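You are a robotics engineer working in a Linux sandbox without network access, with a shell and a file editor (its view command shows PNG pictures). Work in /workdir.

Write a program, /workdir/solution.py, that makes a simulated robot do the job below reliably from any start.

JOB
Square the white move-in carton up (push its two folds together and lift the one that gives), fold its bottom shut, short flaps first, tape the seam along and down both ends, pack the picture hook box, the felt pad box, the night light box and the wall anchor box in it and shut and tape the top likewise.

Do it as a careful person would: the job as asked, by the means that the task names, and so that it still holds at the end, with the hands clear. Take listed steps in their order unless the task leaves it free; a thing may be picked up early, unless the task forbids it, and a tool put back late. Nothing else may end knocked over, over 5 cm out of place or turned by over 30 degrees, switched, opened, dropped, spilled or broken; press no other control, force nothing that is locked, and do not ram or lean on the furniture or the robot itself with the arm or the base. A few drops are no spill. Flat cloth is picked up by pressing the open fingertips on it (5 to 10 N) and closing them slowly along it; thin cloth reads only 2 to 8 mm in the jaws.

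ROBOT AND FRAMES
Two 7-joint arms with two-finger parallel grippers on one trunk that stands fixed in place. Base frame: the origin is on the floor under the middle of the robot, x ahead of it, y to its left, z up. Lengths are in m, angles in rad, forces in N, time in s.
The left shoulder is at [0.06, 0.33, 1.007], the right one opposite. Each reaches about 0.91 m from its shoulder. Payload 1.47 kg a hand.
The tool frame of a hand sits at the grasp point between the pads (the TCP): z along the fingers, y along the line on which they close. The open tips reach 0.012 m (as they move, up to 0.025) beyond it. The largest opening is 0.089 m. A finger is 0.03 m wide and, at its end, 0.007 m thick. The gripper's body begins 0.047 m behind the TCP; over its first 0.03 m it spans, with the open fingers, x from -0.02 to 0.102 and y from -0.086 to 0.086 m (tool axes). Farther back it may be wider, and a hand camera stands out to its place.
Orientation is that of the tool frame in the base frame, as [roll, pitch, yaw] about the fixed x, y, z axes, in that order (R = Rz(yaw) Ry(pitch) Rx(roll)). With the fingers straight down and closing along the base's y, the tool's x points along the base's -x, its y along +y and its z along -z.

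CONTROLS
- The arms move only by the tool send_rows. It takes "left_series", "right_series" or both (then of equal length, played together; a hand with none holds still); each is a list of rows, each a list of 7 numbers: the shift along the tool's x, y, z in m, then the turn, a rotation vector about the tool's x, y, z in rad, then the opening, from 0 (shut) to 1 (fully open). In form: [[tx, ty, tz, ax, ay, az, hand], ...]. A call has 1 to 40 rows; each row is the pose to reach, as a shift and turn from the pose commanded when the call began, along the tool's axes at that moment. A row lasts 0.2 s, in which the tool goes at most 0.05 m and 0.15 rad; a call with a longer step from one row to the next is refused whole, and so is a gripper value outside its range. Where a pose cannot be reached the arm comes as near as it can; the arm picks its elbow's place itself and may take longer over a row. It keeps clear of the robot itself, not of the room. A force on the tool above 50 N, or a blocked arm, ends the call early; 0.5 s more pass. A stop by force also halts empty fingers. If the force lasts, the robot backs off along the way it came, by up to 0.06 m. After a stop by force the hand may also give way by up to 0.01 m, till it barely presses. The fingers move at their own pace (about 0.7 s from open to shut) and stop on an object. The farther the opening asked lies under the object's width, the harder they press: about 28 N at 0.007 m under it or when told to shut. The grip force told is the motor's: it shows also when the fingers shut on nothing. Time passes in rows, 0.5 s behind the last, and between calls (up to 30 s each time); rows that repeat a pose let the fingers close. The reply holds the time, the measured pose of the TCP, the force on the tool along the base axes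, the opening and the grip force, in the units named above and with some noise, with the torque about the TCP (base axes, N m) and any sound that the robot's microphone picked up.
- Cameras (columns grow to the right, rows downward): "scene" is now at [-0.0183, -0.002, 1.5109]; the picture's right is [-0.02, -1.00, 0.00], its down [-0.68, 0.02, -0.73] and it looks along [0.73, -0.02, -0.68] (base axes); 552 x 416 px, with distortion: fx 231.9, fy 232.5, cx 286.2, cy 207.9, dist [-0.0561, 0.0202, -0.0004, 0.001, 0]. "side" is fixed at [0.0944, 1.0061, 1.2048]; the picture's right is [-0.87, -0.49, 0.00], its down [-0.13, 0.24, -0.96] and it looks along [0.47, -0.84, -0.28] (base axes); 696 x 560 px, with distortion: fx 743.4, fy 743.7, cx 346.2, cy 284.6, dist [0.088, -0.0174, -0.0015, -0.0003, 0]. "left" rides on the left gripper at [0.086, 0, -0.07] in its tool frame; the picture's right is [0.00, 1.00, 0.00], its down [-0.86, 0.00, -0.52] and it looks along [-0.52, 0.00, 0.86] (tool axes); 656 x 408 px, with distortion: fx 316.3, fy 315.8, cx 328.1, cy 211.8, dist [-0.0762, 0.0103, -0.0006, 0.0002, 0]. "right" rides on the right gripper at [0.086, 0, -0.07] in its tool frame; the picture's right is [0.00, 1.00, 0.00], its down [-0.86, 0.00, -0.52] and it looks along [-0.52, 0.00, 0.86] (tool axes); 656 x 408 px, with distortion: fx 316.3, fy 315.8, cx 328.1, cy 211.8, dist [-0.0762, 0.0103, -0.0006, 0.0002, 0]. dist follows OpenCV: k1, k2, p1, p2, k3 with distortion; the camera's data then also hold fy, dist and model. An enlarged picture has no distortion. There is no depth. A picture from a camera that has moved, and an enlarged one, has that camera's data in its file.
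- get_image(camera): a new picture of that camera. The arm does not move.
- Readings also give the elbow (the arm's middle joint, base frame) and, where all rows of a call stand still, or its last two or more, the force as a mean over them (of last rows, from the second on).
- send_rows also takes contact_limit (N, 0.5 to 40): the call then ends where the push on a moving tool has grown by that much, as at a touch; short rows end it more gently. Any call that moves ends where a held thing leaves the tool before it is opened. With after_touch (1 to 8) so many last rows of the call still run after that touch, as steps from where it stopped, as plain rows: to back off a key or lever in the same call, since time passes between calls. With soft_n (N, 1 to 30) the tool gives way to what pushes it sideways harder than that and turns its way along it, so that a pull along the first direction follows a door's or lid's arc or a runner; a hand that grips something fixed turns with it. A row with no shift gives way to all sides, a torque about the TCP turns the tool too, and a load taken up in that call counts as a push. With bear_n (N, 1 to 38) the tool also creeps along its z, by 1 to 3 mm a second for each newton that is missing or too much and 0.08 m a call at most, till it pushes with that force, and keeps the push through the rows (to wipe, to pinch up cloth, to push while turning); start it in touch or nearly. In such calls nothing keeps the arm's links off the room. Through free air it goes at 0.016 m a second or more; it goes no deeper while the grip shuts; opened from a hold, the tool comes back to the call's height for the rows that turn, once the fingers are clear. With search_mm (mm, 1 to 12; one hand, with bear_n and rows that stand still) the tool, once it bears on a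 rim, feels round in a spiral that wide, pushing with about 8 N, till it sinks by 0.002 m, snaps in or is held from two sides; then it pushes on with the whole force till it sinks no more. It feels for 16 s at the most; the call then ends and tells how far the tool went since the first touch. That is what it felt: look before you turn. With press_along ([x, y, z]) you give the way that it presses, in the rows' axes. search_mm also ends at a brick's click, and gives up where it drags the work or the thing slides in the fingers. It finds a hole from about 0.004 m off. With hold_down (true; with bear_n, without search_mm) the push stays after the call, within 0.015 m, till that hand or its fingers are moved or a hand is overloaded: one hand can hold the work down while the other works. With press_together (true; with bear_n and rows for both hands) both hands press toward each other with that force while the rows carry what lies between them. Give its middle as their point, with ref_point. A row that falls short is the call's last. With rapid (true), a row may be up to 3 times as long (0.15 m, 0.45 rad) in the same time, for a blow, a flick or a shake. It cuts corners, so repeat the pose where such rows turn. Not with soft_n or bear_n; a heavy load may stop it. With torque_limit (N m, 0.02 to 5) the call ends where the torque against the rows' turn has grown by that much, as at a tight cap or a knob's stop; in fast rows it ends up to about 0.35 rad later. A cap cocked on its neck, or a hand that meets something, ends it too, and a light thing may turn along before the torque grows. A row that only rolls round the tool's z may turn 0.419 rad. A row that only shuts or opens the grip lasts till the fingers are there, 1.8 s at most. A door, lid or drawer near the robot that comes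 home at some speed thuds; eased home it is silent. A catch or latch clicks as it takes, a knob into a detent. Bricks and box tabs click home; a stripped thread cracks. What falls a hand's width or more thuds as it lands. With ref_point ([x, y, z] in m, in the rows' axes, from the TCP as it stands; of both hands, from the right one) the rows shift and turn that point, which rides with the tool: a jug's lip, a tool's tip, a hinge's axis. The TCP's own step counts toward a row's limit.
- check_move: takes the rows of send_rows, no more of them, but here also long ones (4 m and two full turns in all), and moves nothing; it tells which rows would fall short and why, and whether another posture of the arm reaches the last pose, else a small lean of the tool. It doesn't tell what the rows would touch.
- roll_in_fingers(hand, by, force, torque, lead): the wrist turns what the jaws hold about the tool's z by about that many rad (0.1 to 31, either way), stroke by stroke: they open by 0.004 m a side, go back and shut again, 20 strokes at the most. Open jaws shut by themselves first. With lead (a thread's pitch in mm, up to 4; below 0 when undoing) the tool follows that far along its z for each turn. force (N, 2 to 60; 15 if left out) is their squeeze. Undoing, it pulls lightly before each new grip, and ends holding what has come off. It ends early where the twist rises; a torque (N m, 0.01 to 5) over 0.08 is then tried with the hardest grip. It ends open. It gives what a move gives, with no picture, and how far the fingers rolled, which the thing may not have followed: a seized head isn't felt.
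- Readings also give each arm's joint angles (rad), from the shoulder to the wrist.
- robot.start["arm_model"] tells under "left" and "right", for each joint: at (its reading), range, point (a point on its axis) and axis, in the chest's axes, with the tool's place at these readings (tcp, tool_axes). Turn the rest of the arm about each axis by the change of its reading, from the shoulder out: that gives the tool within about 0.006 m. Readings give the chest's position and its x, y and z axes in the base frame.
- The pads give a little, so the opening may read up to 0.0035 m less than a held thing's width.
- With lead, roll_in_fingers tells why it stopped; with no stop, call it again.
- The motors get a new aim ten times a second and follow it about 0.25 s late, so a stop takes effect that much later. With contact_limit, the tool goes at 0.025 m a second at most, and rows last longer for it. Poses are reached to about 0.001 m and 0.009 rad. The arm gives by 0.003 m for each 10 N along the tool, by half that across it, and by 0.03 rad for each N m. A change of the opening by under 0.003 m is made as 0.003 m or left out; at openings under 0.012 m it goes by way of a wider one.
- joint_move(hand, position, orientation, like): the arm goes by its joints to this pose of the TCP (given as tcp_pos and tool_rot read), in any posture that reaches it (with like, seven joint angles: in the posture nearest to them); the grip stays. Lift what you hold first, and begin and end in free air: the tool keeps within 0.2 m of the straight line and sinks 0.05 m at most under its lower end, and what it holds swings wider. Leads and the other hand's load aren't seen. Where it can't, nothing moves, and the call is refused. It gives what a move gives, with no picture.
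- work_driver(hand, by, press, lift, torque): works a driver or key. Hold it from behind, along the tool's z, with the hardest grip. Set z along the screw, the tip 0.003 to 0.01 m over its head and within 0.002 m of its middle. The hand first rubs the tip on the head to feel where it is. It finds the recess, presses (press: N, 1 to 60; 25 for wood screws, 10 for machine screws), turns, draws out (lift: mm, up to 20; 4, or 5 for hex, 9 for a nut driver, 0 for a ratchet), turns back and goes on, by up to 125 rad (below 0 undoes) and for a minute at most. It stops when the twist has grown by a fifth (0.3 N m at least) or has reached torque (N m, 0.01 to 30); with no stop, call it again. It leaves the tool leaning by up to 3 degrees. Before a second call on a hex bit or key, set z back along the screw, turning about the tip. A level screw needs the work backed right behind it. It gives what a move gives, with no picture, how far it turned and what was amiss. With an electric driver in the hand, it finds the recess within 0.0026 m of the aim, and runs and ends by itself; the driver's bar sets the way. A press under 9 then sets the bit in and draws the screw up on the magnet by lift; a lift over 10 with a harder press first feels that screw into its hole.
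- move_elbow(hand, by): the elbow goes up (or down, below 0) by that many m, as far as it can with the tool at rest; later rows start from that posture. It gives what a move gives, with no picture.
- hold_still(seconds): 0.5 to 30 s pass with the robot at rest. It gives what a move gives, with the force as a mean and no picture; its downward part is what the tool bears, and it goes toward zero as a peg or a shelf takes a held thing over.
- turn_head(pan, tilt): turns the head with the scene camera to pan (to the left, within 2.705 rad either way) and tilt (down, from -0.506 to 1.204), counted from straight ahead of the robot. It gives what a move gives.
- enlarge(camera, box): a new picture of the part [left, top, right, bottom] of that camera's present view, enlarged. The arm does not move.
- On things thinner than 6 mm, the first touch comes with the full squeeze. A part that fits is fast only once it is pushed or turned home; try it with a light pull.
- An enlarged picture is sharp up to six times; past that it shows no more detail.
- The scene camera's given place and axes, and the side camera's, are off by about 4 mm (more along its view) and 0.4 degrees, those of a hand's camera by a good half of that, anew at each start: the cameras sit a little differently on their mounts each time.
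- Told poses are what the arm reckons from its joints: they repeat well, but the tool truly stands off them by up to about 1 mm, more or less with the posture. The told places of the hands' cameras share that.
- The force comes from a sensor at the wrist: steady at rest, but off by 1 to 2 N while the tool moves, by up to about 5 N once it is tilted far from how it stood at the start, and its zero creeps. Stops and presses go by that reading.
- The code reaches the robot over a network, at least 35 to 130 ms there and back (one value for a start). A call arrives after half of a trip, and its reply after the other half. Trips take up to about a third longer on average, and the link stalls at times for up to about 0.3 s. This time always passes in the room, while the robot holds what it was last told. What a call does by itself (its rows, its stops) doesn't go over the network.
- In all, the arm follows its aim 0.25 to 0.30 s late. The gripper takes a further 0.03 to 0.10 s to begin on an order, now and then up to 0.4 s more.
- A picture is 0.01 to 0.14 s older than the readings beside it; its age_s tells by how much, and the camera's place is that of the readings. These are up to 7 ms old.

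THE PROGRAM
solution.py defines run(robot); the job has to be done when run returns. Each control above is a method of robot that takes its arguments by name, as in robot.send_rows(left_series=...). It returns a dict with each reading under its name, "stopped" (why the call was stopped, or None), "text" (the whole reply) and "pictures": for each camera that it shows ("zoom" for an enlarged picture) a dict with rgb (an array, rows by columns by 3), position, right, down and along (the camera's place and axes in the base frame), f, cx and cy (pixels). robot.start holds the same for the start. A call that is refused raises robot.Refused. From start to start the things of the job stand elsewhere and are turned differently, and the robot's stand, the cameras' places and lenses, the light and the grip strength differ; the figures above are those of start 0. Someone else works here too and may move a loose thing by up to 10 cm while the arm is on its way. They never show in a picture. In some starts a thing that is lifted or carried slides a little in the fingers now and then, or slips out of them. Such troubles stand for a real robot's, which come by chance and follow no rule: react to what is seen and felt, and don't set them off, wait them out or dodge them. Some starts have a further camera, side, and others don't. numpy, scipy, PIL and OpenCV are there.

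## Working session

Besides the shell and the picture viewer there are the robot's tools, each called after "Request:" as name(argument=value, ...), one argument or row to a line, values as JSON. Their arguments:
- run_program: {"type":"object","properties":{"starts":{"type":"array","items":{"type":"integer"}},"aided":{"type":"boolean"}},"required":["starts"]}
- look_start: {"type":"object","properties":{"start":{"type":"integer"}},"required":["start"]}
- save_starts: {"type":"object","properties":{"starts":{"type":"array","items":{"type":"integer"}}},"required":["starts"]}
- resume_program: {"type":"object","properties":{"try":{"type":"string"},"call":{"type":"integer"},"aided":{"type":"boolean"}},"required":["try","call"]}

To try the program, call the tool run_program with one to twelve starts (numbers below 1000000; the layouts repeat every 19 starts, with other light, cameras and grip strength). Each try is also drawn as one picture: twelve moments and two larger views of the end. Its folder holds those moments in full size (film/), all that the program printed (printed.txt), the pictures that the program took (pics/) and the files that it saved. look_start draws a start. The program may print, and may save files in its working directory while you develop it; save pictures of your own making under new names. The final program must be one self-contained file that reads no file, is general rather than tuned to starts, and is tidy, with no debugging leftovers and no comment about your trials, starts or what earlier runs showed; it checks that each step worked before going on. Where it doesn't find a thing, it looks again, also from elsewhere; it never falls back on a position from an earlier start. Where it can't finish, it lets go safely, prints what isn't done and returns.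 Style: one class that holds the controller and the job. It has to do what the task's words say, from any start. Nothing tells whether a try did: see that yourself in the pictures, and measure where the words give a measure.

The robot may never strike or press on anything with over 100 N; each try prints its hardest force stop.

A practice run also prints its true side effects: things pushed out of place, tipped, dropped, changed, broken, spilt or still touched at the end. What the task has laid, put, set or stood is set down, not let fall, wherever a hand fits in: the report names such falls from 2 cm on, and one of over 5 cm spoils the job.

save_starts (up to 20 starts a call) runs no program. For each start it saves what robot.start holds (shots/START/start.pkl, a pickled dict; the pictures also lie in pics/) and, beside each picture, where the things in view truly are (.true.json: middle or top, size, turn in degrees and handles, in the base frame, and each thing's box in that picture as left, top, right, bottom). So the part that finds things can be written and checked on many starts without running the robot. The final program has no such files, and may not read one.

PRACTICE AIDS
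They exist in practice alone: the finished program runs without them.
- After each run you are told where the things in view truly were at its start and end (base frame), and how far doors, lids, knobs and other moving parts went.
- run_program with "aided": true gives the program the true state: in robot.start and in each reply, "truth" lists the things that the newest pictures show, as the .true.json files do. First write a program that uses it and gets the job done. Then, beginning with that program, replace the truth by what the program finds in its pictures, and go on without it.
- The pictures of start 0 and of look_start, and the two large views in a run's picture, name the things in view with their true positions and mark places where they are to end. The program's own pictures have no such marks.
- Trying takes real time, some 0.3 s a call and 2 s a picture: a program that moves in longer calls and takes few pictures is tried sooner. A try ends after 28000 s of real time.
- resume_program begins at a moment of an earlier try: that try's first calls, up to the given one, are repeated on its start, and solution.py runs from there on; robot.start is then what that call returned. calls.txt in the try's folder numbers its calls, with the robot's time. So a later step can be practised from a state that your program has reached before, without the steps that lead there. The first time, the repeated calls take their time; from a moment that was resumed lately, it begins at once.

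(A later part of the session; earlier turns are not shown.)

Request:
run_program(
  starts=[171,172,173,174,175,176,177,178,179,180,181,182],
)

```text
start 171: the program ran to its end; ended at 914 s after 470 calls; force stops 0; side effects: none; picture: runs/106_start171/film.png
truly, at the start (base frame, m): white move-in carton middle [0.69, -0.23, 0.742], turned -90.0 degrees; picture hook box middle [0.805, 0.281, 0.766], turned -172.0 degrees; white move-in carton inside top [0.645, -0.23, 0.818], turned -90.0 degrees; felt pad box middle [0.69, 0.264, 0.763], turned -172.0 degrees; night light box middle [0.82, 0.182, 0.768], turned -172.0 degrees; wall anchor box middle [0.705, 0.165, 0.765], turned -172.0 degrees; spares board middle [0.755, 0.223, 0.744], turned -172.0 degrees; white move-in carton left bottom flap middle [0.605, -0.195, 0.748], turned to 0.0 degrees (shut 90.0, open 0.0); white move-in carton front bottom flap middle [0.601, -0.23, 0.742], turned to 0.0 degrees (shut 90.0, open 0.0); white move-in carton back bottom flap middle [0.601, -0.38, 0.751], turned to 0.0 degrees (shut 90.0, open 0.0); white move-in carton left wall middle [0.69, -0.195, 0.748], turned to 2.0 degrees (shut 90.0, open 0.0); white move-in carton right bottom flap middle [0.605, -0.415, 0.744], turned to -0.0 degrees (shut 90.0, open 0.0)
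truly, at the end (base frame, m): white move-in carton middle [0.616, -0.229, 0.792], turned 163.0 degrees; picture hook box middle [0.675, -0.192, 0.764], turned 72.0 degrees; white move-in carton inside top [0.638, -0.155, 0.748], turned 163.0 degrees; felt pad box middle [0.613, -0.168, 0.76], turned 73.0 degrees; night light box middle [0.684, -0.188, 0.8], turned 74.0 degrees; wall anchor box middle [0.614, -0.171, 0.79], turned 73.0 degrees
truly, parts that move: white move-in carton left bottom flap turns from 90 (shut) to 0 (open) degrees: 0 at the start, 0 to 155.6 on the way, 89.7 at the end; white move-in carton front bottom flap turns from 90 (shut) to 0 (open) degrees: 0 at the start, -0.2 to 90.5 on the way, 90 at the end; white move-in carton back bottom flap turns from 90 (shut) to 0 (open) degrees: 0 at the start, -1.5 to 90.4 on the way, 90 at the end; white move-in carton left wall turns from 90 (shut) to 0 (open) degrees: 2 at the start, 2 to 135 on the way, 88.2 at the end; white move-in carton right bottom flap turns from 90 (shut) to 0 (open) degrees: -0 at the start, -0 to 152 on the way, 89.7 at the end; white move-in carton back wall turns from 90 (shut) to 0 (open) degrees: 178 at the start, 45 to 178 on the way, 91.8 at the end; white move-in carton right wall turns from 90 (shut) to 0 (open) degrees: 2 at the start, 2 to 135 on the way, 88.2 at the end; white move-in carton back top flap turns from 90 (shut) to 0 (open) degrees: 0 at the start, -59.4 to 90.9 on the way, 90.3 at the end
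The carton is packed and taped.

start 172: the program ran to its end; ended at 939 s after 471 calls; force stops 0; side effects: none; picture: runs/106_start172/film.png
truly, at the start (base frame, m): white move-in carton middle [0.59, -0.23, 0.742], turned -90.0 degrees; picture hook box middle [0.652, 0.213, 0.766], turned -79.0 degrees; white move-in carton inside top [0.545, -0.23, 0.818], turned -90.0 degrees; felt pad box middle [0.674, 0.099, 0.763], turned -79.0 degrees; night light box middle [0.75, 0.233, 0.768], turned -79.0 degrees; wall anchor box middle [0.772, 0.119, 0.765], turned -79.0 degrees; white move-in carton left bottom flap middle [0.505, -0.195, 0.748], turned to 0.0 degrees (shut 90.0, open 0.0); white move-in carton front bottom flap middle [0.501, -0.23, 0.742], turned to 0.0 degrees (shut 90.0, open 0.0); white move-in carton left wall middle [0.59, -0.195, 0.748], turned to 2.0 degrees (shut 90.0, open 0.0); white move-in carton back bottom flap middle [0.501, -0.38, 0.751], turned to 0.0 degrees (shut 90.0, open 0.0); white move-in carton right bottom flap middle [0.505, -0.415, 0.744], turned to -0.0 degrees (shut 90.0, open 0.0); white move-in carton back wall middle [0.59, -0.38, 0.751], turned to 178.0 degrees (shut 90.0, open 0.0); white move-in carton left top flap middle [0.675, -0.195, 0.748], turned to 0.0 degrees (shut 90.0, open 0.0); spares board middle [0.712, 0.166, 0.744], turned -79.0 degrees; white move-in carton front top flap middle [0.679, -0.23, 0.742], turned to 0.0 degrees (shut 90.0, open 0.0); white move-in carton right wall middle [0.59, -0.415, 0.744], turned to 2.0 degrees (shut 90.0, open 0.0)
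truly, at the end (base frame, m): white move-in carton middle [0.566, -0.196, 0.792], turned 155.0 degrees; picture hook box middle [0.634, -0.164, 0.764], turned -115.0 degrees; white move-in carton inside top [0.599, -0.127, 0.748], turned 155.0 degrees; felt pad box middle [0.571, -0.135, 0.76], turned -115.0 degrees; night light box middle [0.636, -0.165, 0.8], turned -116.0 degrees; wall anchor box middle [0.574, -0.137, 0.79], turned -115.0 degrees; red tape gun middle [0.62, -0.575, 0.769], turned 0.0 degrees
truly, parts that move: white move-in carton left bottom flap turns from 90 (shut) to 0 (open) degrees: 0 at the start, 0 to 152.7 on the way, 89.7 at the end; white move-in carton front bottom flap turns from 90 (shut) to 0 (open) degrees: 0 at the start, 0 to 90.4 on the way, 90 at the end; white move-in carton left wall turns from 90 (shut) to 0 (open) degrees: 2 at the start, 2 to 135 on the way, 87.8 at the end; white move-in carton back bottom flap turns from 90 (shut) to 0 (open) degrees: 0 at the start, -1.1 to 90.4 on the way, 90 at the end; white move-in carton right bottom flap turns from 90 (shut) to 0 (open) degrees: -0 at the start, -0 to 154.3 on the way, 89.7 at the end; white move-in carton back wall turns from 90 (shut) to 0 (open) degrees: 178 at the start, 45 to 178 on the way, 92.2 at the end; white move-in carton left top flap turns from 90 (shut) to 0 (open) degrees: 0 at the start, 0 to 104.6 on the way, 90 at the end; white move-in carton front top flap turns from 90 (shut) to 0 (open) degrees: 0 at the start, -109.2 to 90.3 on the way, 90.2 at the end
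The carton is packed and taped.

start 173: the program ran to its end; ended at 914 s after 470 calls; force stops 0; side effects: none; picture: runs/106_start173/film.png
truly, at the start (base frame, m): white move-in carton middle [0.688, -0.151, 0.742], turned -96.0 degrees; picture hook box middle [0.672, 0.096, 0.766], turned 56.0 degrees; white move-in carton inside top [0.644, -0.146, 0.818], turned -96.0 degrees; felt pad box middle [0.738, 0.192, 0.763], turned 56.0 degrees; night light box middle [0.59, 0.153, 0.768], turned 56.0 degrees; wall anchor box middle [0.655, 0.248, 0.765], turned 56.0 degrees; white move-in carton back bottom flap middle [0.583, -0.29, 0.751], turned to 0.0 degrees (shut 90.0, open 0.0); white move-in carton right bottom flap middle [0.583, -0.325, 0.744], turned to -0.0 degrees (shut 90.0, open 0.0); white move-in carton front bottom flap middle [0.6, -0.141, 0.742], turned to 0.0 degrees (shut 90.0, open 0.0); white move-in carton left bottom flap middle [0.608, -0.106, 0.748], turned to 0.0 degrees (shut 90.0, open 0.0); white move-in carton back wall middle [0.671, -0.3, 0.751], turned to 178.0 degrees (shut 90.0, open 0.0); white move-in carton left wall middle [0.692, -0.116, 0.748], turned to 2.0 degrees (shut 90.0, open 0.0); white move-in carton back top flap middle [0.76, -0.31, 0.751], turned to 0.0 degrees (shut 90.0, open 0.0); white move-in carton front top flap middle [0.776, -0.161, 0.742], turned to 0.0 degrees (shut 90.0, open 0.0); white move-in carton left top flap middle [0.776, -0.125, 0.748], turned to 0.0 degrees (shut 90.0, open 0.0); spares board middle [0.664, 0.172, 0.744], turned 56.0 degrees
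truly, at the end (base frame, m): white move-in carton middle [0.616, -0.23, 0.792], turned 163.0 degrees; picture hook box middle [0.675, -0.19, 0.764], turned -106.0 degrees; white move-in carton inside top [0.638, -0.157, 0.748], turned 163.0 degrees; felt pad box middle [0.609, -0.167, 0.76], turned -107.0 degrees; night light box middle [0.681, -0.188, 0.8], turned 74.0 degrees; wall anchor box middle [0.615, -0.167, 0.79], turned -106.0 degrees
truly, parts that move: white move-in carton back bottom flap turns from 90 (shut) to 0 (open) degrees: 0 at the start, -1.5 to 90.4 on the way, 90 at the end; white move-in carton right bottom flap turns from 90 (shut) to 0 (open) degrees: -0 at the start, -0 to 151 on the way, 89.7 at the end; white move-in carton front bottom flap turns from 90 (shut) to 0 (open) degrees: 0 at the start, -0.3 to 90.4 on the way, 90 at the end; white move-in carton left bottom flap turns from 90 (shut) to 0 (open) degrees: 0 at the start, 0 to 155.5 on the way, 89.7 at the end; white move-in carton back wall turns from 90 (shut) to 0 (open) degrees: 178 at the start, 45 to 178 on the way, 92.2 at the end; white move-in carton left wall turns from 90 (shut) to 0 (open) degrees: 2 at the start, 2 to 135 on the way, 87.8 at the end; white move-in carton back top flap turns from 90 (shut) to 0 (open) degrees: 0 at the start, -58.8 to 90.8 on the way, 90.3 at the end; white move-in carton front top flap turns from 90 (shut) to 0 (open) degrees: 0 at the start, -108.2 to 90.3 on the way, 90.2 at the end
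The carton is packed and taped.

start 174: the program ran to its end; ended at 994 s after 499 calls; force stops 0; side effects: none; picture: runs/106_start174/film.png
truly, at the start (base frame, m): picture hook box middle [0.651, 0.128, 0.766], turned -91.0 degrees; white move-in carton inside top [0.553, -0.322, 0.818], turned -79.0 degrees; felt pad box middle [0.649, 0.012, 0.763], turned -91.0 degrees; night light box middle [0.751, 0.125, 0.768], turned -91.0 degrees; wall anchor box middle [0.749, 0.009, 0.765], turned -91.0 degrees; white move-in carton left bottom flap middle [0.507, -0.295, 0.748], turned to 0.0 degrees (shut 90.0, open 0.0); white move-in carton front bottom flap middle [0.509, -0.33, 0.742], turned to 0.0 degrees (shut 90.0, open 0.0); white move-in carton back bottom flap middle [0.538, -0.477, 0.751], turned to 0.0 degrees (shut 90.0, open 0.0); white move-in carton left wall middle [0.59, -0.279, 0.748], turned to 2.0 degrees (shut 90.0, open 0.0); white move-in carton back wall middle [0.625, -0.46, 0.751], turned to 178.0 degrees (shut 90.0, open 0.0); white move-in carton right bottom flap middle [0.548, -0.511, 0.744], turned to -0.0 degrees (shut 90.0, open 0.0); white move-in carton right wall middle [0.631, -0.495, 0.744], turned to 2.0 degrees (shut 90.0, open 0.0); white move-in carton left top flap middle [0.673, -0.263, 0.748], turned to 0.0 degrees (shut 90.0, open 0.0); white move-in carton front top flap middle [0.684, -0.296, 0.742], turned to 0.0 degrees (shut 90.0, open 0.0); white move-in carton back top flap middle [0.712, -0.444, 0.751], turned to 0.0 degrees (shut 90.0, open 0.0); white move-in carton right top flap middle [0.715, -0.479, 0.744], turned to -0.0 degrees (shut 90.0, open 0.0)
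truly, at the end (base frame, m): white move-in carton middle [0.585, -0.265, 0.792], turned 167.0 degrees; picture hook box middle [0.654, -0.221, 0.764], turned -101.0 degrees; white move-in carton inside top [0.602, -0.19, 0.748], turned 167.0 degrees; felt pad box middle [0.578, -0.204, 0.76], turned -102.0 degrees; night light box middle [0.656, -0.221, 0.8], turned -102.0 degrees; wall anchor box middle [0.582, -0.206, 0.79], turned 77.0 degrees
truly, parts that move: white move-in carton left bottom flap turns from 90 (shut) to 0 (open) degrees: 0 at the start, 0 to 154.2 on the way, 89.7 at the end; white move-in carton front bottom flap turns from 90 (shut) to 0 (open) degrees: 0 at the start, -0.4 to 90.4 on the way, 90 at the end; white move-in carton back bottom flap turns from 90 (shut) to 0 (open) degrees: 0 at the start, -1.5 to 90.4 on the way, 90 at the end; white move-in carton left wall turns from 90 (shut) to 0 (open) degrees: 2 at the start, 2 to 135 on the way, 87.7 at the end; white move-in carton back wall turns from 90 (shut) to 0 (open) degrees: 178 at the start, 45 to 178 on the way, 92.3 at the end; white move-in carton right bottom flap turns from 90 (shut) to 0 (open) degrees: -0 at the start, -0 to 150.3 on the way, 89.7 at the end; white move-in carton right wall turns from 90 (shut) to 0 (open) degrees: 2 at the start, 2 to 135 on the way, 87.7 at the end; white move-in carton left top flap turns from 90 (shut) to 0 (open) degrees: 0 at the start, 0 to 104.8 on the way, 89.9 at the end
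The carton is packed and taped.

start 175: the program ran to its end; ended at 947 s after 477 calls; force stops 0; side effects: none; picture: runs/106_start175/film.png
truly, at the start (base frame, m): white move-in carton middle [0.628, -0.256, 0.742], turned -120.0 degrees; picture hook box middle [0.729, 0.182, 0.766], turned 109.0 degrees; white move-in carton inside top [0.59, -0.234, 0.818], turned -120.0 degrees; felt pad box middle [0.691, 0.292, 0.763], turned 109.0 degrees; night light box middle [0.635, 0.149, 0.768], turned 109.0 degrees; wall anchor box middle [0.596, 0.258, 0.765], turned 109.0 degrees; white move-in carton back bottom flap middle [0.476, -0.342, 0.751], turned to 0.0 degrees (shut 90.0, open 0.0); white move-in carton right bottom flap middle [0.462, -0.374, 0.744], turned to -0.0 degrees (shut 90.0, open 0.0); white move-in carton front bottom flap middle [0.552, -0.212, 0.742], turned to 0.0 degrees (shut 90.0, open 0.0); white move-in carton left bottom flap middle [0.573, -0.183, 0.748], turned to 0.0 degrees (shut 90.0, open 0.0); white move-in carton back wall middle [0.553, -0.386, 0.751], turned to 178.0 degrees (shut 90.0, open 0.0); white move-in carton left wall middle [0.646, -0.226, 0.748], turned to 2.0 degrees (shut 90.0, open 0.0); white move-in carton back top flap middle [0.63, -0.431, 0.751], turned to 0.0 degrees (shut 90.0, open 0.0); white move-in carton front top flap middle [0.705, -0.301, 0.742], turned to 0.0 degrees (shut 90.0, open 0.0); white move-in carton left top flap middle [0.72, -0.269, 0.748], turned to 0.0 degrees (shut 90.0, open 0.0)
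truly, at the end (base frame, m): white move-in carton middle [0.585, -0.198, 0.792], turned 155.0 degrees; picture hook box middle [0.656, -0.165, 0.764], turned 64.0 degrees; white move-in carton inside top [0.618, -0.128, 0.748], turned 155.0 degrees; felt pad box middle [0.592, -0.134, 0.76], turned 65.0 degrees; night light box middle [0.658, -0.167, 0.8], turned 66.0 degrees; wall anchor box middle [0.596, -0.136, 0.79], turned 64.0 degrees; red tape gun middle [0.621, -0.574, 0.769], turned -14.0 degrees
truly, parts that move: white move-in carton back bottom flap turns from 90 (shut) to 0 (open) degrees: 0 at the start, -1.5 to 90.5 on the way, 90 at the end; white move-in carton right bottom flap turns from 90 (shut) to 0 (open) degrees: -0 at the start, -0 to 154.5 on the way, 89.7 at the end; white move-in carton front bottom flap turns from 90 (shut) to 0 (open) degrees: 0 at the start, 0 to 90.5 on the way, 90 at the end; white move-in carton left bottom flap turns from 90 (shut) to 0 (open) degrees: 0 at the start, 0 to 154.3 on the way, 89.7 at the end; white move-in carton back wall turns from 90 (shut) to 0 (open) degrees: 178 at the start, 45 to 178 on the way, 91.7 at the end; white move-in carton left wall turns from 90 (shut) to 0 (open) degrees: 2 at the start, 2 to 135 on the way, 88.3 at the end; white move-in carton back top flap turns from 90 (shut) to 0 (open) degrees: 0 at the start, -59.5 to 91 on the way, 90.2 at the end; white move-in carton front top flap turns from 90 (shut) to 0 (open) degrees: 0 at the start, -109.8 to 90.3 on the way, 90.2 at the end
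The carton is packed and taped.

start 176: the program ran to its end; ended at 1145 s after 563 calls; force stops 0; side effects: none; picture: runs/106_start176/film.png
truly, at the start (base frame, m): picture hook box middle [0.794, 0.209, 0.766], turned -127.0 degrees; white move-in carton inside top [0.591, -0.152, 0.818], turned -87.0 degrees; felt pad box middle [0.724, 0.117, 0.763], turned -127.0 degrees; night light box middle [0.874, 0.149, 0.768], turned -127.0 degrees; wall anchor box middle [0.804, 0.056, 0.765], turned -127.0 degrees; white move-in carton front bottom flap middle [0.547, -0.154, 0.742], turned to 0.0 degrees (shut 90.0, open 0.0); white move-in carton left bottom flap middle [0.549, -0.119, 0.748], turned to 0.0 degrees (shut 90.0, open 0.0); white move-in carton back bottom flap middle [0.554, -0.304, 0.751], turned to 0.0 degrees (shut 90.0, open 0.0); white move-in carton right bottom flap middle [0.559, -0.339, 0.744], turned to -0.0 degrees (shut 90.0, open 0.0); white move-in carton left wall middle [0.634, -0.115, 0.748], turned to 2.0 degrees (shut 90.0, open 0.0); white move-in carton back wall middle [0.643, -0.3, 0.751], turned to 178.0 degrees (shut 90.0, open 0.0); white move-in carton right wall middle [0.644, -0.335, 0.744], turned to 2.0 degrees (shut 90.0, open 0.0)
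truly, at the end (base frame, m): white move-in carton middle [0.618, -0.225, 0.792], turned 164.0 degrees; picture hook box middle [0.678, -0.179, 0.764], turned 74.0 degrees; white move-in carton inside top [0.639, -0.152, 0.748], turned 164.0 degrees; felt pad box middle [0.61, -0.164, 0.76], turned 75.0 degrees; night light box middle [0.689, -0.179, 0.8], turned -105.0 degrees; wall anchor box middle [0.62, -0.161, 0.79], turned 75.0 degrees
truly, parts that move: white move-in carton front bottom flap turns from 90 (shut) to 0 (open) degrees: 0 at the start, -0.1 to 90.5 on the way, 90 at the end; white move-in carton left bottom flap turns from 90 (shut) to 0 (open) degrees: 0 at the start, 0 to 157.8 on the way, 89.7 at the end; white move-in carton back bottom flap turns from 90 (shut) to 0 (open) degrees: 0 at the start, -1.2 to 90.4 on the way, 90 at the end; white move-in carton right bottom flap turns from 90 (shut) to 0 (open) degrees: -0 at the start, -0 to 148.7 on the way, 89.7 at the end; white move-in carton left wall turns from 90 (shut) to 0 (open) degrees: 2 at the start, 2 to 135 on the way, 87.9 at the end; white move-in carton back wall turns from 90 (shut) to 0 (open) degrees: 178 at the start, 45 to 178 on the way, 92.1 at the end; white move-in carton right wall turns from 90 (shut) to 0 (open) degrees: 2 at the start, 2 to 135 on the way, 87.9 at the end; white move-in carton back top flap turns from 90 (shut) to 0 (open) degrees: 0 at the start, -58.4 to 90.8 on the way, 90.2 at the end
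Trouble: the tape gun has slipped in the right hand
The carton is packed and taped.

start 177: the program ran to its end; ended at 881 s after 451 calls; force stops 0; side effects: none; picture: runs/106_start177/film.png
truly, at the start (base frame, m): white move-in carton middle [0.666, -0.107, 0.742], turned -107.0 degrees; picture hook box middle [0.506, 0.244, 0.766], turned -17.0 degrees; white move-in carton inside top [0.624, -0.094, 0.818], turned -107.0 degrees; felt pad box middle [0.617, 0.21, 0.763], turned -17.0 degrees; night light box middle [0.536, 0.34, 0.768], turned -17.0 degrees; wall anchor box middle [0.647, 0.305, 0.765], turned -17.0 degrees; spares board middle [0.577, 0.275, 0.744], turned -17.0 degrees; white move-in carton back bottom flap middle [0.537, -0.224, 0.751], turned to 0.0 degrees (shut 90.0, open 0.0); white move-in carton front bottom flap middle [0.581, -0.081, 0.742], turned to 0.0 degrees (shut 90.0, open 0.0); white move-in carton left bottom flap middle [0.595, -0.048, 0.748], turned to 0.0 degrees (shut 90.0, open 0.0); white move-in carton right bottom flap middle [0.531, -0.259, 0.744], turned to -0.0 degrees (shut 90.0, open 0.0); white move-in carton back wall middle [0.622, -0.25, 0.751], turned to 178.0 degrees (shut 90.0, open 0.0); white move-in carton left wall middle [0.677, -0.073, 0.748], turned to 2.0 degrees (shut 90.0, open 0.0); white move-in carton back top flap middle [0.707, -0.276, 0.751], turned to 0.0 degrees (shut 90.0, open 0.0); white move-in carton left top flap middle [0.758, -0.098, 0.748], turned to 0.0 degrees (shut 90.0, open 0.0); white move-in carton front top flap middle [0.751, -0.133, 0.742], turned to 0.0 degrees (shut 90.0, open 0.0)
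truly, at the end (base frame, m): white move-in carton middle [0.616, -0.233, 0.792], turned 163.0 degrees; picture hook box middle [0.68, -0.19, 0.764], turned -106.0 degrees; white move-in carton inside top [0.639, -0.16, 0.748], turned 163.0 degrees; felt pad box middle [0.612, -0.171, 0.76], turned -106.0 degrees; night light box middle [0.684, -0.193, 0.8], turned -106.0 degrees; wall anchor box middle [0.614, -0.173, 0.79], turned -106.0 degrees; red tape gun middle [0.648, -0.518, 0.769], turned 21.0 degrees
truly, parts that move: white move-in carton back bottom flap turns from 90 (shut) to 0 (open) degrees: 0 at the start, -1.5 to 90.4 on the way, 90 at the end; white move-in carton front bottom flap turns from 90 (shut) to 0 (open) degrees: 0 at the start, 0 to 90.5 on the way, 90 at the end; white move-in carton left bottom flap turns from 90 (shut) to 0 (open) degrees: 0 at the start, 0 to 157.1 on the way, 89.7 at the end; white move-in carton right bottom flap turns from 90 (shut) to 0 (open) degrees: -0 at the start, -0 to 150.9 on the way, 89.7 at the end; white move-in carton back wall turns from 90 (shut) to 0 (open) degrees: 178 at the start, 45 to 178 on the way, 91.8 at the end; white move-in carton left wall turns from 90 (shut) to 0 (open) degrees: 2 at the start, 2 to 135 on the way, 88.2 at the end; white move-in carton back top flap turns from 90 (shut) to 0 (open) degrees: 0 at the start, -58.9 to 91 on the way, 90.3 at the end; white move-in carton left top flap turns from 90 (shut) to 0 (open) degrees: 0 at the start, 0 to 104.7 on the way, 90 at the end
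The carton is packed and taped.

start 178: the program ran to its end; ended at 919 s after 476 calls; force stops 0; side effects: none; picture: runs/106_start178/film.png
truly, at the start (base frame, m): white move-in carton middle [0.632, -0.18, 0.742], turned -96.0 degrees; picture hook box middle [0.693, 0.198, 0.766], turned 173.0 degrees; white move-in carton inside top [0.588, -0.175, 0.818], turned -96.0 degrees; felt pad box middle [0.577, 0.211, 0.763], turned 173.0 degrees; night light box middle [0.681, 0.099, 0.768], turned 173.0 degrees; wall anchor box middle [0.566, 0.112, 0.765], turned 173.0 degrees; white move-in carton front bottom flap middle [0.544, -0.171, 0.742], turned to 0.0 degrees (shut 90.0, open 0.0); white move-in carton back wall middle [0.618, -0.329, 0.751], turned to 178.0 degrees (shut 90.0, open 0.0); white move-in carton back bottom flap middle [0.529, -0.32, 0.751], turned to 0.0 degrees (shut 90.0, open 0.0); white move-in carton left wall middle [0.636, -0.145, 0.748], turned to 2.0 degrees (shut 90.0, open 0.0); white move-in carton left bottom flap middle [0.551, -0.136, 0.748], turned to 0.0 degrees (shut 90.0, open 0.0); white move-in carton right bottom flap middle [0.53, -0.355, 0.744], turned to -0.0 degrees (shut 90.0, open 0.0); white move-in carton front top flap middle [0.721, -0.188, 0.742], turned to 0.0 degrees (shut 90.0, open 0.0); white move-in carton back top flap middle [0.706, -0.338, 0.751], turned to 0.0 degrees (shut 90.0, open 0.0); white move-in carton left top flap middle [0.72, -0.153, 0.748], turned to 0.0 degrees (shut 90.0, open 0.0); spares board middle [0.629, 0.155, 0.744], turned 173.0 degrees
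truly, at the end (base frame, m): white move-in carton middle [0.604, -0.231, 0.792], turned 162.0 degrees; picture hook box middle [0.668, -0.193, 0.764], turned 73.0 degrees; white move-in carton inside top [0.628, -0.157, 0.748], turned 162.0 degrees; felt pad box middle [0.601, -0.17, 0.76], turned 73.0 degrees; night light box middle [0.672, -0.193, 0.8], turned 73.0 degrees; wall anchor box middle [0.598, -0.175, 0.79], turned 73.0 degrees; red tape gun middle [0.572, -0.527, 0.769], turned 1.0 degrees
truly, parts that move: white move-in carton front bottom flap turns from 90 (shut) to 0 (open) degrees: 0 at the start, 0 to 90.3 on the way, 90 at the end; white move-in carton back wall turns from 90 (shut) to 0 (open) degrees: 178 at the start, 45 to 178 on the way, 92.5 at the end; white move-in carton back bottom flap turns from 90 (shut) to 0 (open) degrees: 0 at the start, -1.5 to 90.3 on the way, 90 at the end; white move-in carton left wall turns from 90 (shut) to 0 (open) degrees: 2 at the start, 2 to 135 on the way, 87.5 at the end; white move-in carton left bottom flap turns from 90 (shut) to 0 (open) degrees: 0 at the start, 0 to 159.8 on the way, 89.7 at the end; white move-in carton right bottom flap turns from 90 (shut) to 0 (open) degrees: -0 at the start, -0 to 148.8 on the way, 89.7 at the end; white move-in carton front top flap turns from 90 (shut) to 0 (open) degrees: 0 at the start, -108.6 to 90.3 on the way, 90.2 at the end; white move-in carton back top flap turns from 90 (shut) to 0 (open) degrees: 0 at the start, -58.9 to 90.9 on the way, 90.3 at the end
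The carton is packed and taped.

start 179: the program ran to its end; ended at 963 s after 475 calls; force stops 0; side effects: none; picture: runs/106_start179/film.png
truly, at the start (base frame, m): white move-in carton middle [0.69, -0.18, 0.742], turned -90.0 degrees; picture hook box middle [0.639, 0.158, 0.766], turned 39.0 degrees; white move-in carton inside top [0.645, -0.18, 0.818], turned -90.0 degrees; felt pad box middle [0.73, 0.231, 0.763], turned 39.0 degrees; night light box middle [0.576, 0.235, 0.768], turned 39.0 degrees; wall anchor box middle [0.667, 0.308, 0.765], turned 39.0 degrees; white move-in carton back bottom flap middle [0.601, -0.33, 0.751], turned to 0.0 degrees (shut 90.0, open 0.0); white move-in carton right bottom flap middle [0.605, -0.365, 0.744], turned to -0.0 degrees (shut 90.0, open 0.0); white move-in carton back wall middle [0.69, -0.33, 0.751], turned to 178.0 degrees (shut 90.0, open 0.0); white move-in carton front bottom flap middle [0.601, -0.18, 0.742], turned to 0.0 degrees (shut 90.0, open 0.0); white move-in carton left bottom flap middle [0.605, -0.145, 0.748], turned to 0.0 degrees (shut 90.0, open 0.0); white move-in carton left wall middle [0.69, -0.145, 0.748], turned to 2.0 degrees (shut 90.0, open 0.0); white move-in carton back top flap middle [0.779, -0.33, 0.751], turned to 0.0 degrees (shut 90.0, open 0.0); white move-in carton front top flap middle [0.779, -0.18, 0.742], turned to 0.0 degrees (shut 90.0, open 0.0); red tape gun middle [0.72, -0.525, 0.769], turned 0.0 degrees; white move-in carton left top flap middle [0.775, -0.145, 0.748], turned to 0.0 degrees (shut 90.0, open 0.0)
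truly, at the end (base frame, m): white move-in carton middle [0.612, -0.228, 0.792], turned 163.0 degrees; picture hook box middle [0.673, -0.186, 0.764], turned -107.0 degrees; white move-in carton inside top [0.634, -0.155, 0.748], turned 163.0 degrees; felt pad box middle [0.607, -0.165, 0.76], turned -106.0 degrees; night light box middle [0.675, -0.185, 0.8], turned -106.0 degrees; wall anchor box middle [0.611, -0.166, 0.79], turned -106.0 degrees
truly, parts that move: white move-in carton back bottom flap turns from 90 (shut) to 0 (open) degrees: 0 at the start, -1.5 to 90.4 on the way, 90 at the end; white move-in carton right bottom flap turns from 90 (shut) to 0 (open) degrees: -0 at the start, -0 to 148.9 on the way, 89.7 at the end; white move-in carton back wall turns from 90 (shut) to 0 (open) degrees: 178 at the start, 45 to 178 on the way, 91.9 at the end; white move-in carton front bottom flap turns from 90 (shut) to 0 (open) degrees: 0 at the start, -1.5 to 90.4 on the way, 90 at the end; white move-in carton left bottom flap turns from 90 (shut) to 0 (open) degrees: 0 at the start, 0 to 160.4 on the way, 89.7 at the end; white move-in carton left wall turns from 90 (shut) to 0 (open) degrees: 2 at the start, 2 to 135 on the way, 88.1 at the end; white move-in carton back top flap turns from 90 (shut) to 0 (open) degrees: 0 at the start, -58.9 to 91 on the way, 90.3 at the end; white move-in carton front top flap turns from 90 (shut) to 0 (open) degrees: 0 at the start, -108.4 to 90.3 on the way, 90.2 at the end
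The carton is packed and taped.

start 180: the program ran to its end; ended at 1570 s after 716 calls; force stops 1, the hardest at 50 N; side effects: none; picture: runs/106_start180/film.png
truly, at the start (base frame, m): picture hook box middle [0.69, 0.113, 0.766], turned -175.0 degrees; white move-in carton inside top [0.601, -0.226, 0.818], turned -100.0 degrees; felt pad box middle [0.575, 0.103, 0.763], turned -175.0 degrees; night light box middle [0.699, 0.013, 0.768], turned -175.0 degrees; wall anchor box middle [0.583, 0.003, 0.765], turned -175.0 degrees; white move-in carton back bottom flap middle [0.532, -0.366, 0.751], turned to 0.0 degrees (shut 90.0, open 0.0); white move-in carton front bottom flap middle [0.557, -0.219, 0.742], turned to 0.0 degrees (shut 90.0, open 0.0); white move-in carton left bottom flap middle [0.567, -0.185, 0.748], turned to 0.0 degrees (shut 90.0, open 0.0); white move-in carton right bottom flap middle [0.53, -0.402, 0.744], turned to -0.0 degrees (shut 90.0, open 0.0); white move-in carton back wall middle [0.62, -0.381, 0.751], turned to 178.0 degrees (shut 90.0, open 0.0); white move-in carton left wall middle [0.651, -0.199, 0.748], turned to 2.0 degrees (shut 90.0, open 0.0); white move-in carton right wall middle [0.614, -0.416, 0.744], turned to 2.0 degrees (shut 90.0, open 0.0); white move-in carton back top flap middle [0.707, -0.396, 0.751], turned to 0.0 degrees (shut 90.0, open 0.0); white move-in carton front top flap middle [0.733, -0.248, 0.742], turned to 0.0 degrees (shut 90.0, open 0.0); white move-in carton left top flap middle [0.735, -0.213, 0.748], turned to 0.0 degrees (shut 90.0, open 0.0); red tape gun middle [0.586, -0.562, 0.769], turned 7.0 degrees
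truly, at the end (base frame, m): white move-in carton middle [0.565, -0.295, 0.792], turned 172.0 degrees; picture hook box middle [0.623, -0.243, 0.764], turned 82.0 degrees; white move-in carton inside top [0.576, -0.219, 0.748], turned 172.0 degrees; felt pad box middle [0.553, -0.236, 0.76], turned 82.0 degrees; night light box middle [0.622, -0.247, 0.8], turned 82.0 degrees; wall anchor box middle [0.554, -0.236, 0.79], turned 82.0 degrees; red tape gun middle [0.587, -0.571, 0.769], turned 5.0 degrees
truly, parts that move: white move-in carton back bottom flap turns from 90 (shut) to 0 (open) degrees: 0 at the start, -1.5 to 90.4 on the way, 90 at the end; white move-in carton front bottom flap turns from 90 (shut) to 0 (open) degrees: 0 at the start, -0.1 to 90.5 on the way, 90 at the end; white move-in carton left bottom flap turns from 90 (shut) to 0 (open) degrees: 0 at the start, -0.1 to 155.9 on the way, 89.7 at the end; white move-in carton right bottom flap turns from 90 (shut) to 0 (open) degrees: -0 at the start, -0 to 152.7 on the way, 89.7 at the end; white move-in carton back wall turns from 90 (shut) to 0 (open) degrees: 178 at the start, 45 to 178 on the way, 91.5 at the end; white move-in carton left wall turns from 90 (shut) to 0 (open) degrees: 2 at the start, 2 to 135 on the way, 88.5 at the end; white move-in carton right wall turns from 90 (shut) to 0 (open) degrees: 2 at the start, 2 to 135 on the way, 88.5 at the end; white move-in carton back top flap turns from 90 (shut) to 0 (open) degrees: 0 at the start, -59.2 to 91.1 on the way, 90.3 at the end
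Trouble: the fold does not give
Trouble: stopped in row 7 (right hand): the force on the tool passed its limit at 50 N (the readings are from after the stop); the commanded pose is now the measured one
Trouble: the carton does not stay square
Trouble: the carton does not stay square
The carton is packed and taped.

start 181: the program ran to its end; ended at 939 s after 465 calls; force stops 0; side effects: none; picture: runs/106_start181/film.png
truly, at the start (base frame, m): white move-in carton middle [0.655, -0.277, 0.742], turned -106.0 degrees; picture hook box middle [0.63, 0.131, 0.766], turned 78.0 degrees; white move-in carton inside top [0.612, -0.265, 0.818], turned -106.0 degrees; felt pad box middle [0.655, 0.245, 0.763], turned 78.0 degrees; night light box middle [0.533, 0.152, 0.768], turned 78.0 degrees; wall anchor box middle [0.557, 0.266, 0.765], turned 78.0 degrees; white move-in carton front bottom flap middle [0.569, -0.252, 0.742], turned to 0.0 degrees (shut 90.0, open 0.0); white move-in carton back bottom flap middle [0.528, -0.396, 0.751], turned to 0.0 degrees (shut 90.0, open 0.0); white move-in carton left bottom flap middle [0.583, -0.22, 0.748], turned to 0.0 degrees (shut 90.0, open 0.0); white move-in carton right bottom flap middle [0.522, -0.431, 0.744], turned to -0.0 degrees (shut 90.0, open 0.0); white move-in carton left wall middle [0.664, -0.243, 0.748], turned to 2.0 degrees (shut 90.0, open 0.0); white move-in carton back wall middle [0.613, -0.421, 0.751], turned to 178.0 degrees (shut 90.0, open 0.0); white move-in carton right wall middle [0.603, -0.455, 0.744], turned to 2.0 degrees (shut 90.0, open 0.0); white move-in carton left top flap middle [0.746, -0.267, 0.748], turned to 0.0 degrees (shut 90.0, open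 0.0); white move-in carton front top flap middle [0.74, -0.302, 0.742], turned to 0.0 degrees (shut 90.0, open 0.0); white move-in carton back top flap middle [0.698, -0.446, 0.751], turned to 0.0 degrees (shut 90.0, open 0.0)
truly, at the end (base frame, m): white move-in carton middle [0.613, -0.23, 0.792], turned 164.0 degrees; picture hook box middle [0.671, -0.188, 0.764], turned 73.0 degrees; white move-in carton inside top [0.635, -0.157, 0.748], turned 164.0 degrees; felt pad box middle [0.602, -0.17, 0.76], turned -106.0 degrees; night light box middle [0.678, -0.189, 0.8], turned 75.0 degrees; wall anchor box middle [0.608, -0.169, 0.79], turned 74.0 degrees; red tape gun middle [0.675, -0.627, 0.769], turned 7.0 degrees
truly, parts that move: white move-in carton front bottom flap turns from 90 (shut) to 0 (open) degrees: 0 at the start, -0.4 to 90.4 on the way, 90 at the end; white move-in carton back bottom flap turns from 90 (shut) to 0 (open) degrees: 0 at the start, -1.5 to 90.4 on the way, 90 at the end; white move-in carton left bottom flap turns from 90 (shut) to 0 (open) degrees: 0 at the start, 0 to 157.9 on the way, 89.7 at the end; white move-in carton right bottom flap turns from 90 (shut) to 0 (open) degrees: -0 at the start, -0 to 150.8 on the way, 89.7 at the end; white move-in carton left wall turns from 90 (shut) to 0 (open) degrees: 2 at the start, 2 to 135 on the way, 87.7 at the end; white move-in carton back wall turns from 90 (shut) to 0 (open) degrees: 178 at the start, 45 to 178 on the way, 92.3 at the end; white move-in carton right wall turns from 90 (shut) to 0 (open) degrees: 2 at the start, 2 to 135 on the way, 87.7 at the end; white move-in carton left top flap turns from 90 (shut) to 0 (open) degrees: 0 at the start, 0 to 104.6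 on the way, 90 at the end
The carton is packed and taped.

start 182: the program ran to its end; ended at 964 s after 481 calls; force stops 0; side effects: none; picture: runs/106_start182/film.png
truly, at the start (base frame, m): white move-in carton middle [0.59, -0.28, 0.742], turned -90.0 degrees; picture hook box middle [0.538, 0.032, 0.766], turned -79.0 degrees; white move-in carton inside top [0.545, -0.28, 0.818], turned -90.0 degrees; felt pad box middle [0.559, -0.082, 0.763], turned -79.0 degrees; night light box middle [0.636, 0.05, 0.768], turned -79.0 degrees; wall anchor box middle [0.657, -0.064, 0.765], turned -79.0 degrees; white move-in carton back bottom flap middle [0.501, -0.43, 0.751], turned to 0.0 degrees (shut 90.0, open 0.0); white move-in carton front bottom flap middle [0.501, -0.28, 0.742], turned to 0.0 degrees (shut 90.0, open 0.0); spares board middle [0.598, -0.016, 0.744], turned -79.0 degrees; white move-in carton left bottom flap middle [0.505, -0.245, 0.748], turned to 0.0 degrees (shut 90.0, open 0.0); white move-in carton back wall middle [0.59, -0.43, 0.751], turned to 178.0 degrees (shut 90.0, open 0.0); white move-in carton right bottom flap middle [0.505, -0.465, 0.744], turned to -0.0 degrees (shut 90.0, open 0.0); white move-in carton left wall middle [0.59, -0.245, 0.748], turned to 2.0 degrees (shut 90.0, open 0.0); white move-in carton right wall middle [0.59, -0.465, 0.744], turned to 2.0 degrees (shut 90.0, open 0.0); white move-in carton back top flap middle [0.679, -0.43, 0.751], turned to 0.0 degrees (shut 90.0, open 0.0); white move-in carton front top flap middle [0.679, -0.28, 0.742], turned to 0.0 degrees (shut 90.0, open 0.0)
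truly, at the end (base frame, m): white move-in carton middle [0.545, -0.355, 0.792], turned 164.0 degrees; picture hook box middle [0.605, -0.314, 0.764], turned -106.0 degrees; white move-in carton inside top [0.567, -0.281, 0.748], turned 164.0 degrees; felt pad box middle [0.537, -0.29, 0.76], turned -106.0 degrees; night light box middle [0.611, -0.316, 0.8], turned -107.0 degrees; wall anchor box middle [0.539, -0.289, 0.79], turned -106.0 degrees; red tape gun middle [0.599, -0.618, 0.769], turned 15.0 degrees; white move-in carton front top flap middle [0.556, -0.318, 0.843], turned to 90.2 degrees (shut 90.0, open 0.0)
truly, parts that move: white move-in carton back bottom flap turns from 90 (shut) to 0 (open) degrees: 0 at the start, -1.5 to 90.4 on the way, 90 at the end; white move-in carton front bottom flap turns from 90 (shut) to 0 (open) degrees: 0 at the start, -1.5 to 90.4 on the way, 90 at the end; white move-in carton left bottom flap turns from 90 (shut) to 0 (open) degrees: 0 at the start, 0 to 159.3 on the way, 89.7 at the end; white move-in carton back wall turns from 90 (shut) to 0 (open) degrees: 178 at the start, 45 to 178 on the way, 91.6 at the end; white move-in carton right bottom flap turns from 90 (shut) to 0 (open) degrees: -0 at the start, -0 to 150.9 on the way, 89.7 at the end; white move-in carton left wall turns from 90 (shut) to 0 (open) degrees: 2 at the start, 2 to 135 on the way, 88.4 at the end; white move-in carton right wall turns from 90 (shut) to 0 (open) degrees: 2 at the start, 2 to 135 on the way, 88.4 at the end; white move-in carton back top flap turns from 90 (shut) to 0 (open) degrees: 0 at the start, -59 to 91 on the way, 90.3 at the end
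The carton is packed and taped.
```

```bash
cd /workdir; fs=""; for d in runs/106_start*; do fs="$fs $(ls $d/pics/*zoom.png | tail -2 | head -1)"; done; python3 mont.py v/a.png 4 0.6 $fs; ls runs/106_start180/pics/*.png | xargs -n1 basename | head -70 | tr '\n' ' '; echo; ls runs/106_start176/pics/*.png | xargs -n1 basename | tr '\n' ' '; cat mont.py
```

```text
000_left.png 000_right.png 000_scene.png 000_side.png 008_scene.png 009_zoom.png 010_zoom.png 012_right.png 015_zoom.png 016_zoom.png 017_zoom.png 018_scene.png 019_zoom.png 020_zoom.png 022_zoom.png 034_zoom.png 036_zoom.png 048_zoom.png 052_zoom.png 080_zoom.png 102_zoom.png 121_zoom.png 122_zoom.png 124_zoom.png 134_zoom.png 137_zoom.png 163_zoom.png 164_zoom.png 183_zoom.png 200_zoom.png 221_zoom.png 222_zoom.png 247_zoom.png 265_zoom.png 266_zoom.png 282_zoom.png 283_zoom.png 305_zoom.png 306_zoom.png 307_zoom.png 309_zoom.png 316_zoom.png 318_zoom.png 342_zoom.png 343_zoom.png 345_zoom.png 356_zoom.png 358_zoom.png 365_zoom.png 366_zoom.png 370_zoom.png 387_zoom.png 391_zoom.png 398_zoom.png 399_zoom.png 402_zoom.png 428_right.png 432_right.png 433_zoom.png 437_right.png 439_right.png 465_right.png 496_zoom.png 497_zoom.png 498_zoom.png 499_zoom.png 503_zoom.png 513_zoom.png 516_zoom.png 527_zoom.png 
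000_left.png 000_right.png 000_scene.png 000_side.png 007_scene.png 008_zoom.png 009_zoom.png 011_right.png 014_zoom.png 015_zoom.png 016_zoom.png 017_scene.png 018_zoom.png 019_zoom.png 022_zoom.png 043_zoom.png 047_zoom.png 050_zoom.png 061_zoom.png 064_zoom.png 073_zoom.png 074_zoom.png 078_zoom.png 099_zoom.png 102_zoom.png 112_zoom.png 113_zoom.png 115_zoom.png 143_right.png 148_right.png 149_zoom.png 152_right.png 154_right.png 187_right.png 225_zoom.png 226_zoom.png 227_zoom.png 228_zoom.png 230_zoom.png 241_zoom.png 244_zoom.png 254_zoom.png 258_zoom.png 274_zoom.png 275_scene.png 276_zoom.png 277_zoom.png 279_left.png 285_zoom.png 288_zoom.png 297_left.png 301_zoom.png 302_scene.png 303_zoom.png 304_zoom.png 306_left.png 312_zoom.png 315_zoom.png 324_left.png 328_zoom.png 329_scene.png 330_zoom.png 331_zoom.png 333_left.png 347_zoom.png 348_scene.png 349_zoom.png 350_zoom.png 352_left.png 358_zoom.png 360_zoom.png 369_left.png 372_zoom.png 373_scene.png 374_zoom.png 375_zoom.png 377_left.png 390_zoom.png 391_scene.png 392_zoom.png 393_zoom.png 395_left.png 401_zoom.png 403_zoom.png 412_left.png 415_zoom.png 416_zoom.png 419_zoom.png 434_zoom.png 477_right.png 481_right.png 482_zoom.png 499_zoom.png 500_zoom.png 501_zoom.png 512_zoom.png 513_zoom.png 515_zoom.png 543_right.png 547_right.png 548_zoom.png 551_right.png 553_right.png 583_right.png 614_zoom.png 615_zoom.png 616_zoom.png import sys
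from PIL import Image
def mont(files,out,cols,scale=1.0,crop=None):
    ims=[Image.open(f).convert('RGB') for f in files]
    if crop: ims=[i.crop(crop) for i in ims]
    ims=[i.resize((int(i.width*scale),int(i.height*scale)),Image.LANCZOS) for i in ims]
    w=max(i.width for i in ims);h=max(i.height for i in ims)
    rows=(len(ims)+cols-1)//cols
    M=Image.new('RGB',(w*cols,h*rows))
    for k,i in enumerate(ims): M.paste(i,((k%cols)*w,(k//cols)*h))
    M.save(out)
if __name__=='__main__':
    mont(sys.argv[4:],sys.argv[1],int(sys.argv[2]),float(sys.argv[3]))xargs: basename: terminated by signal 13
```

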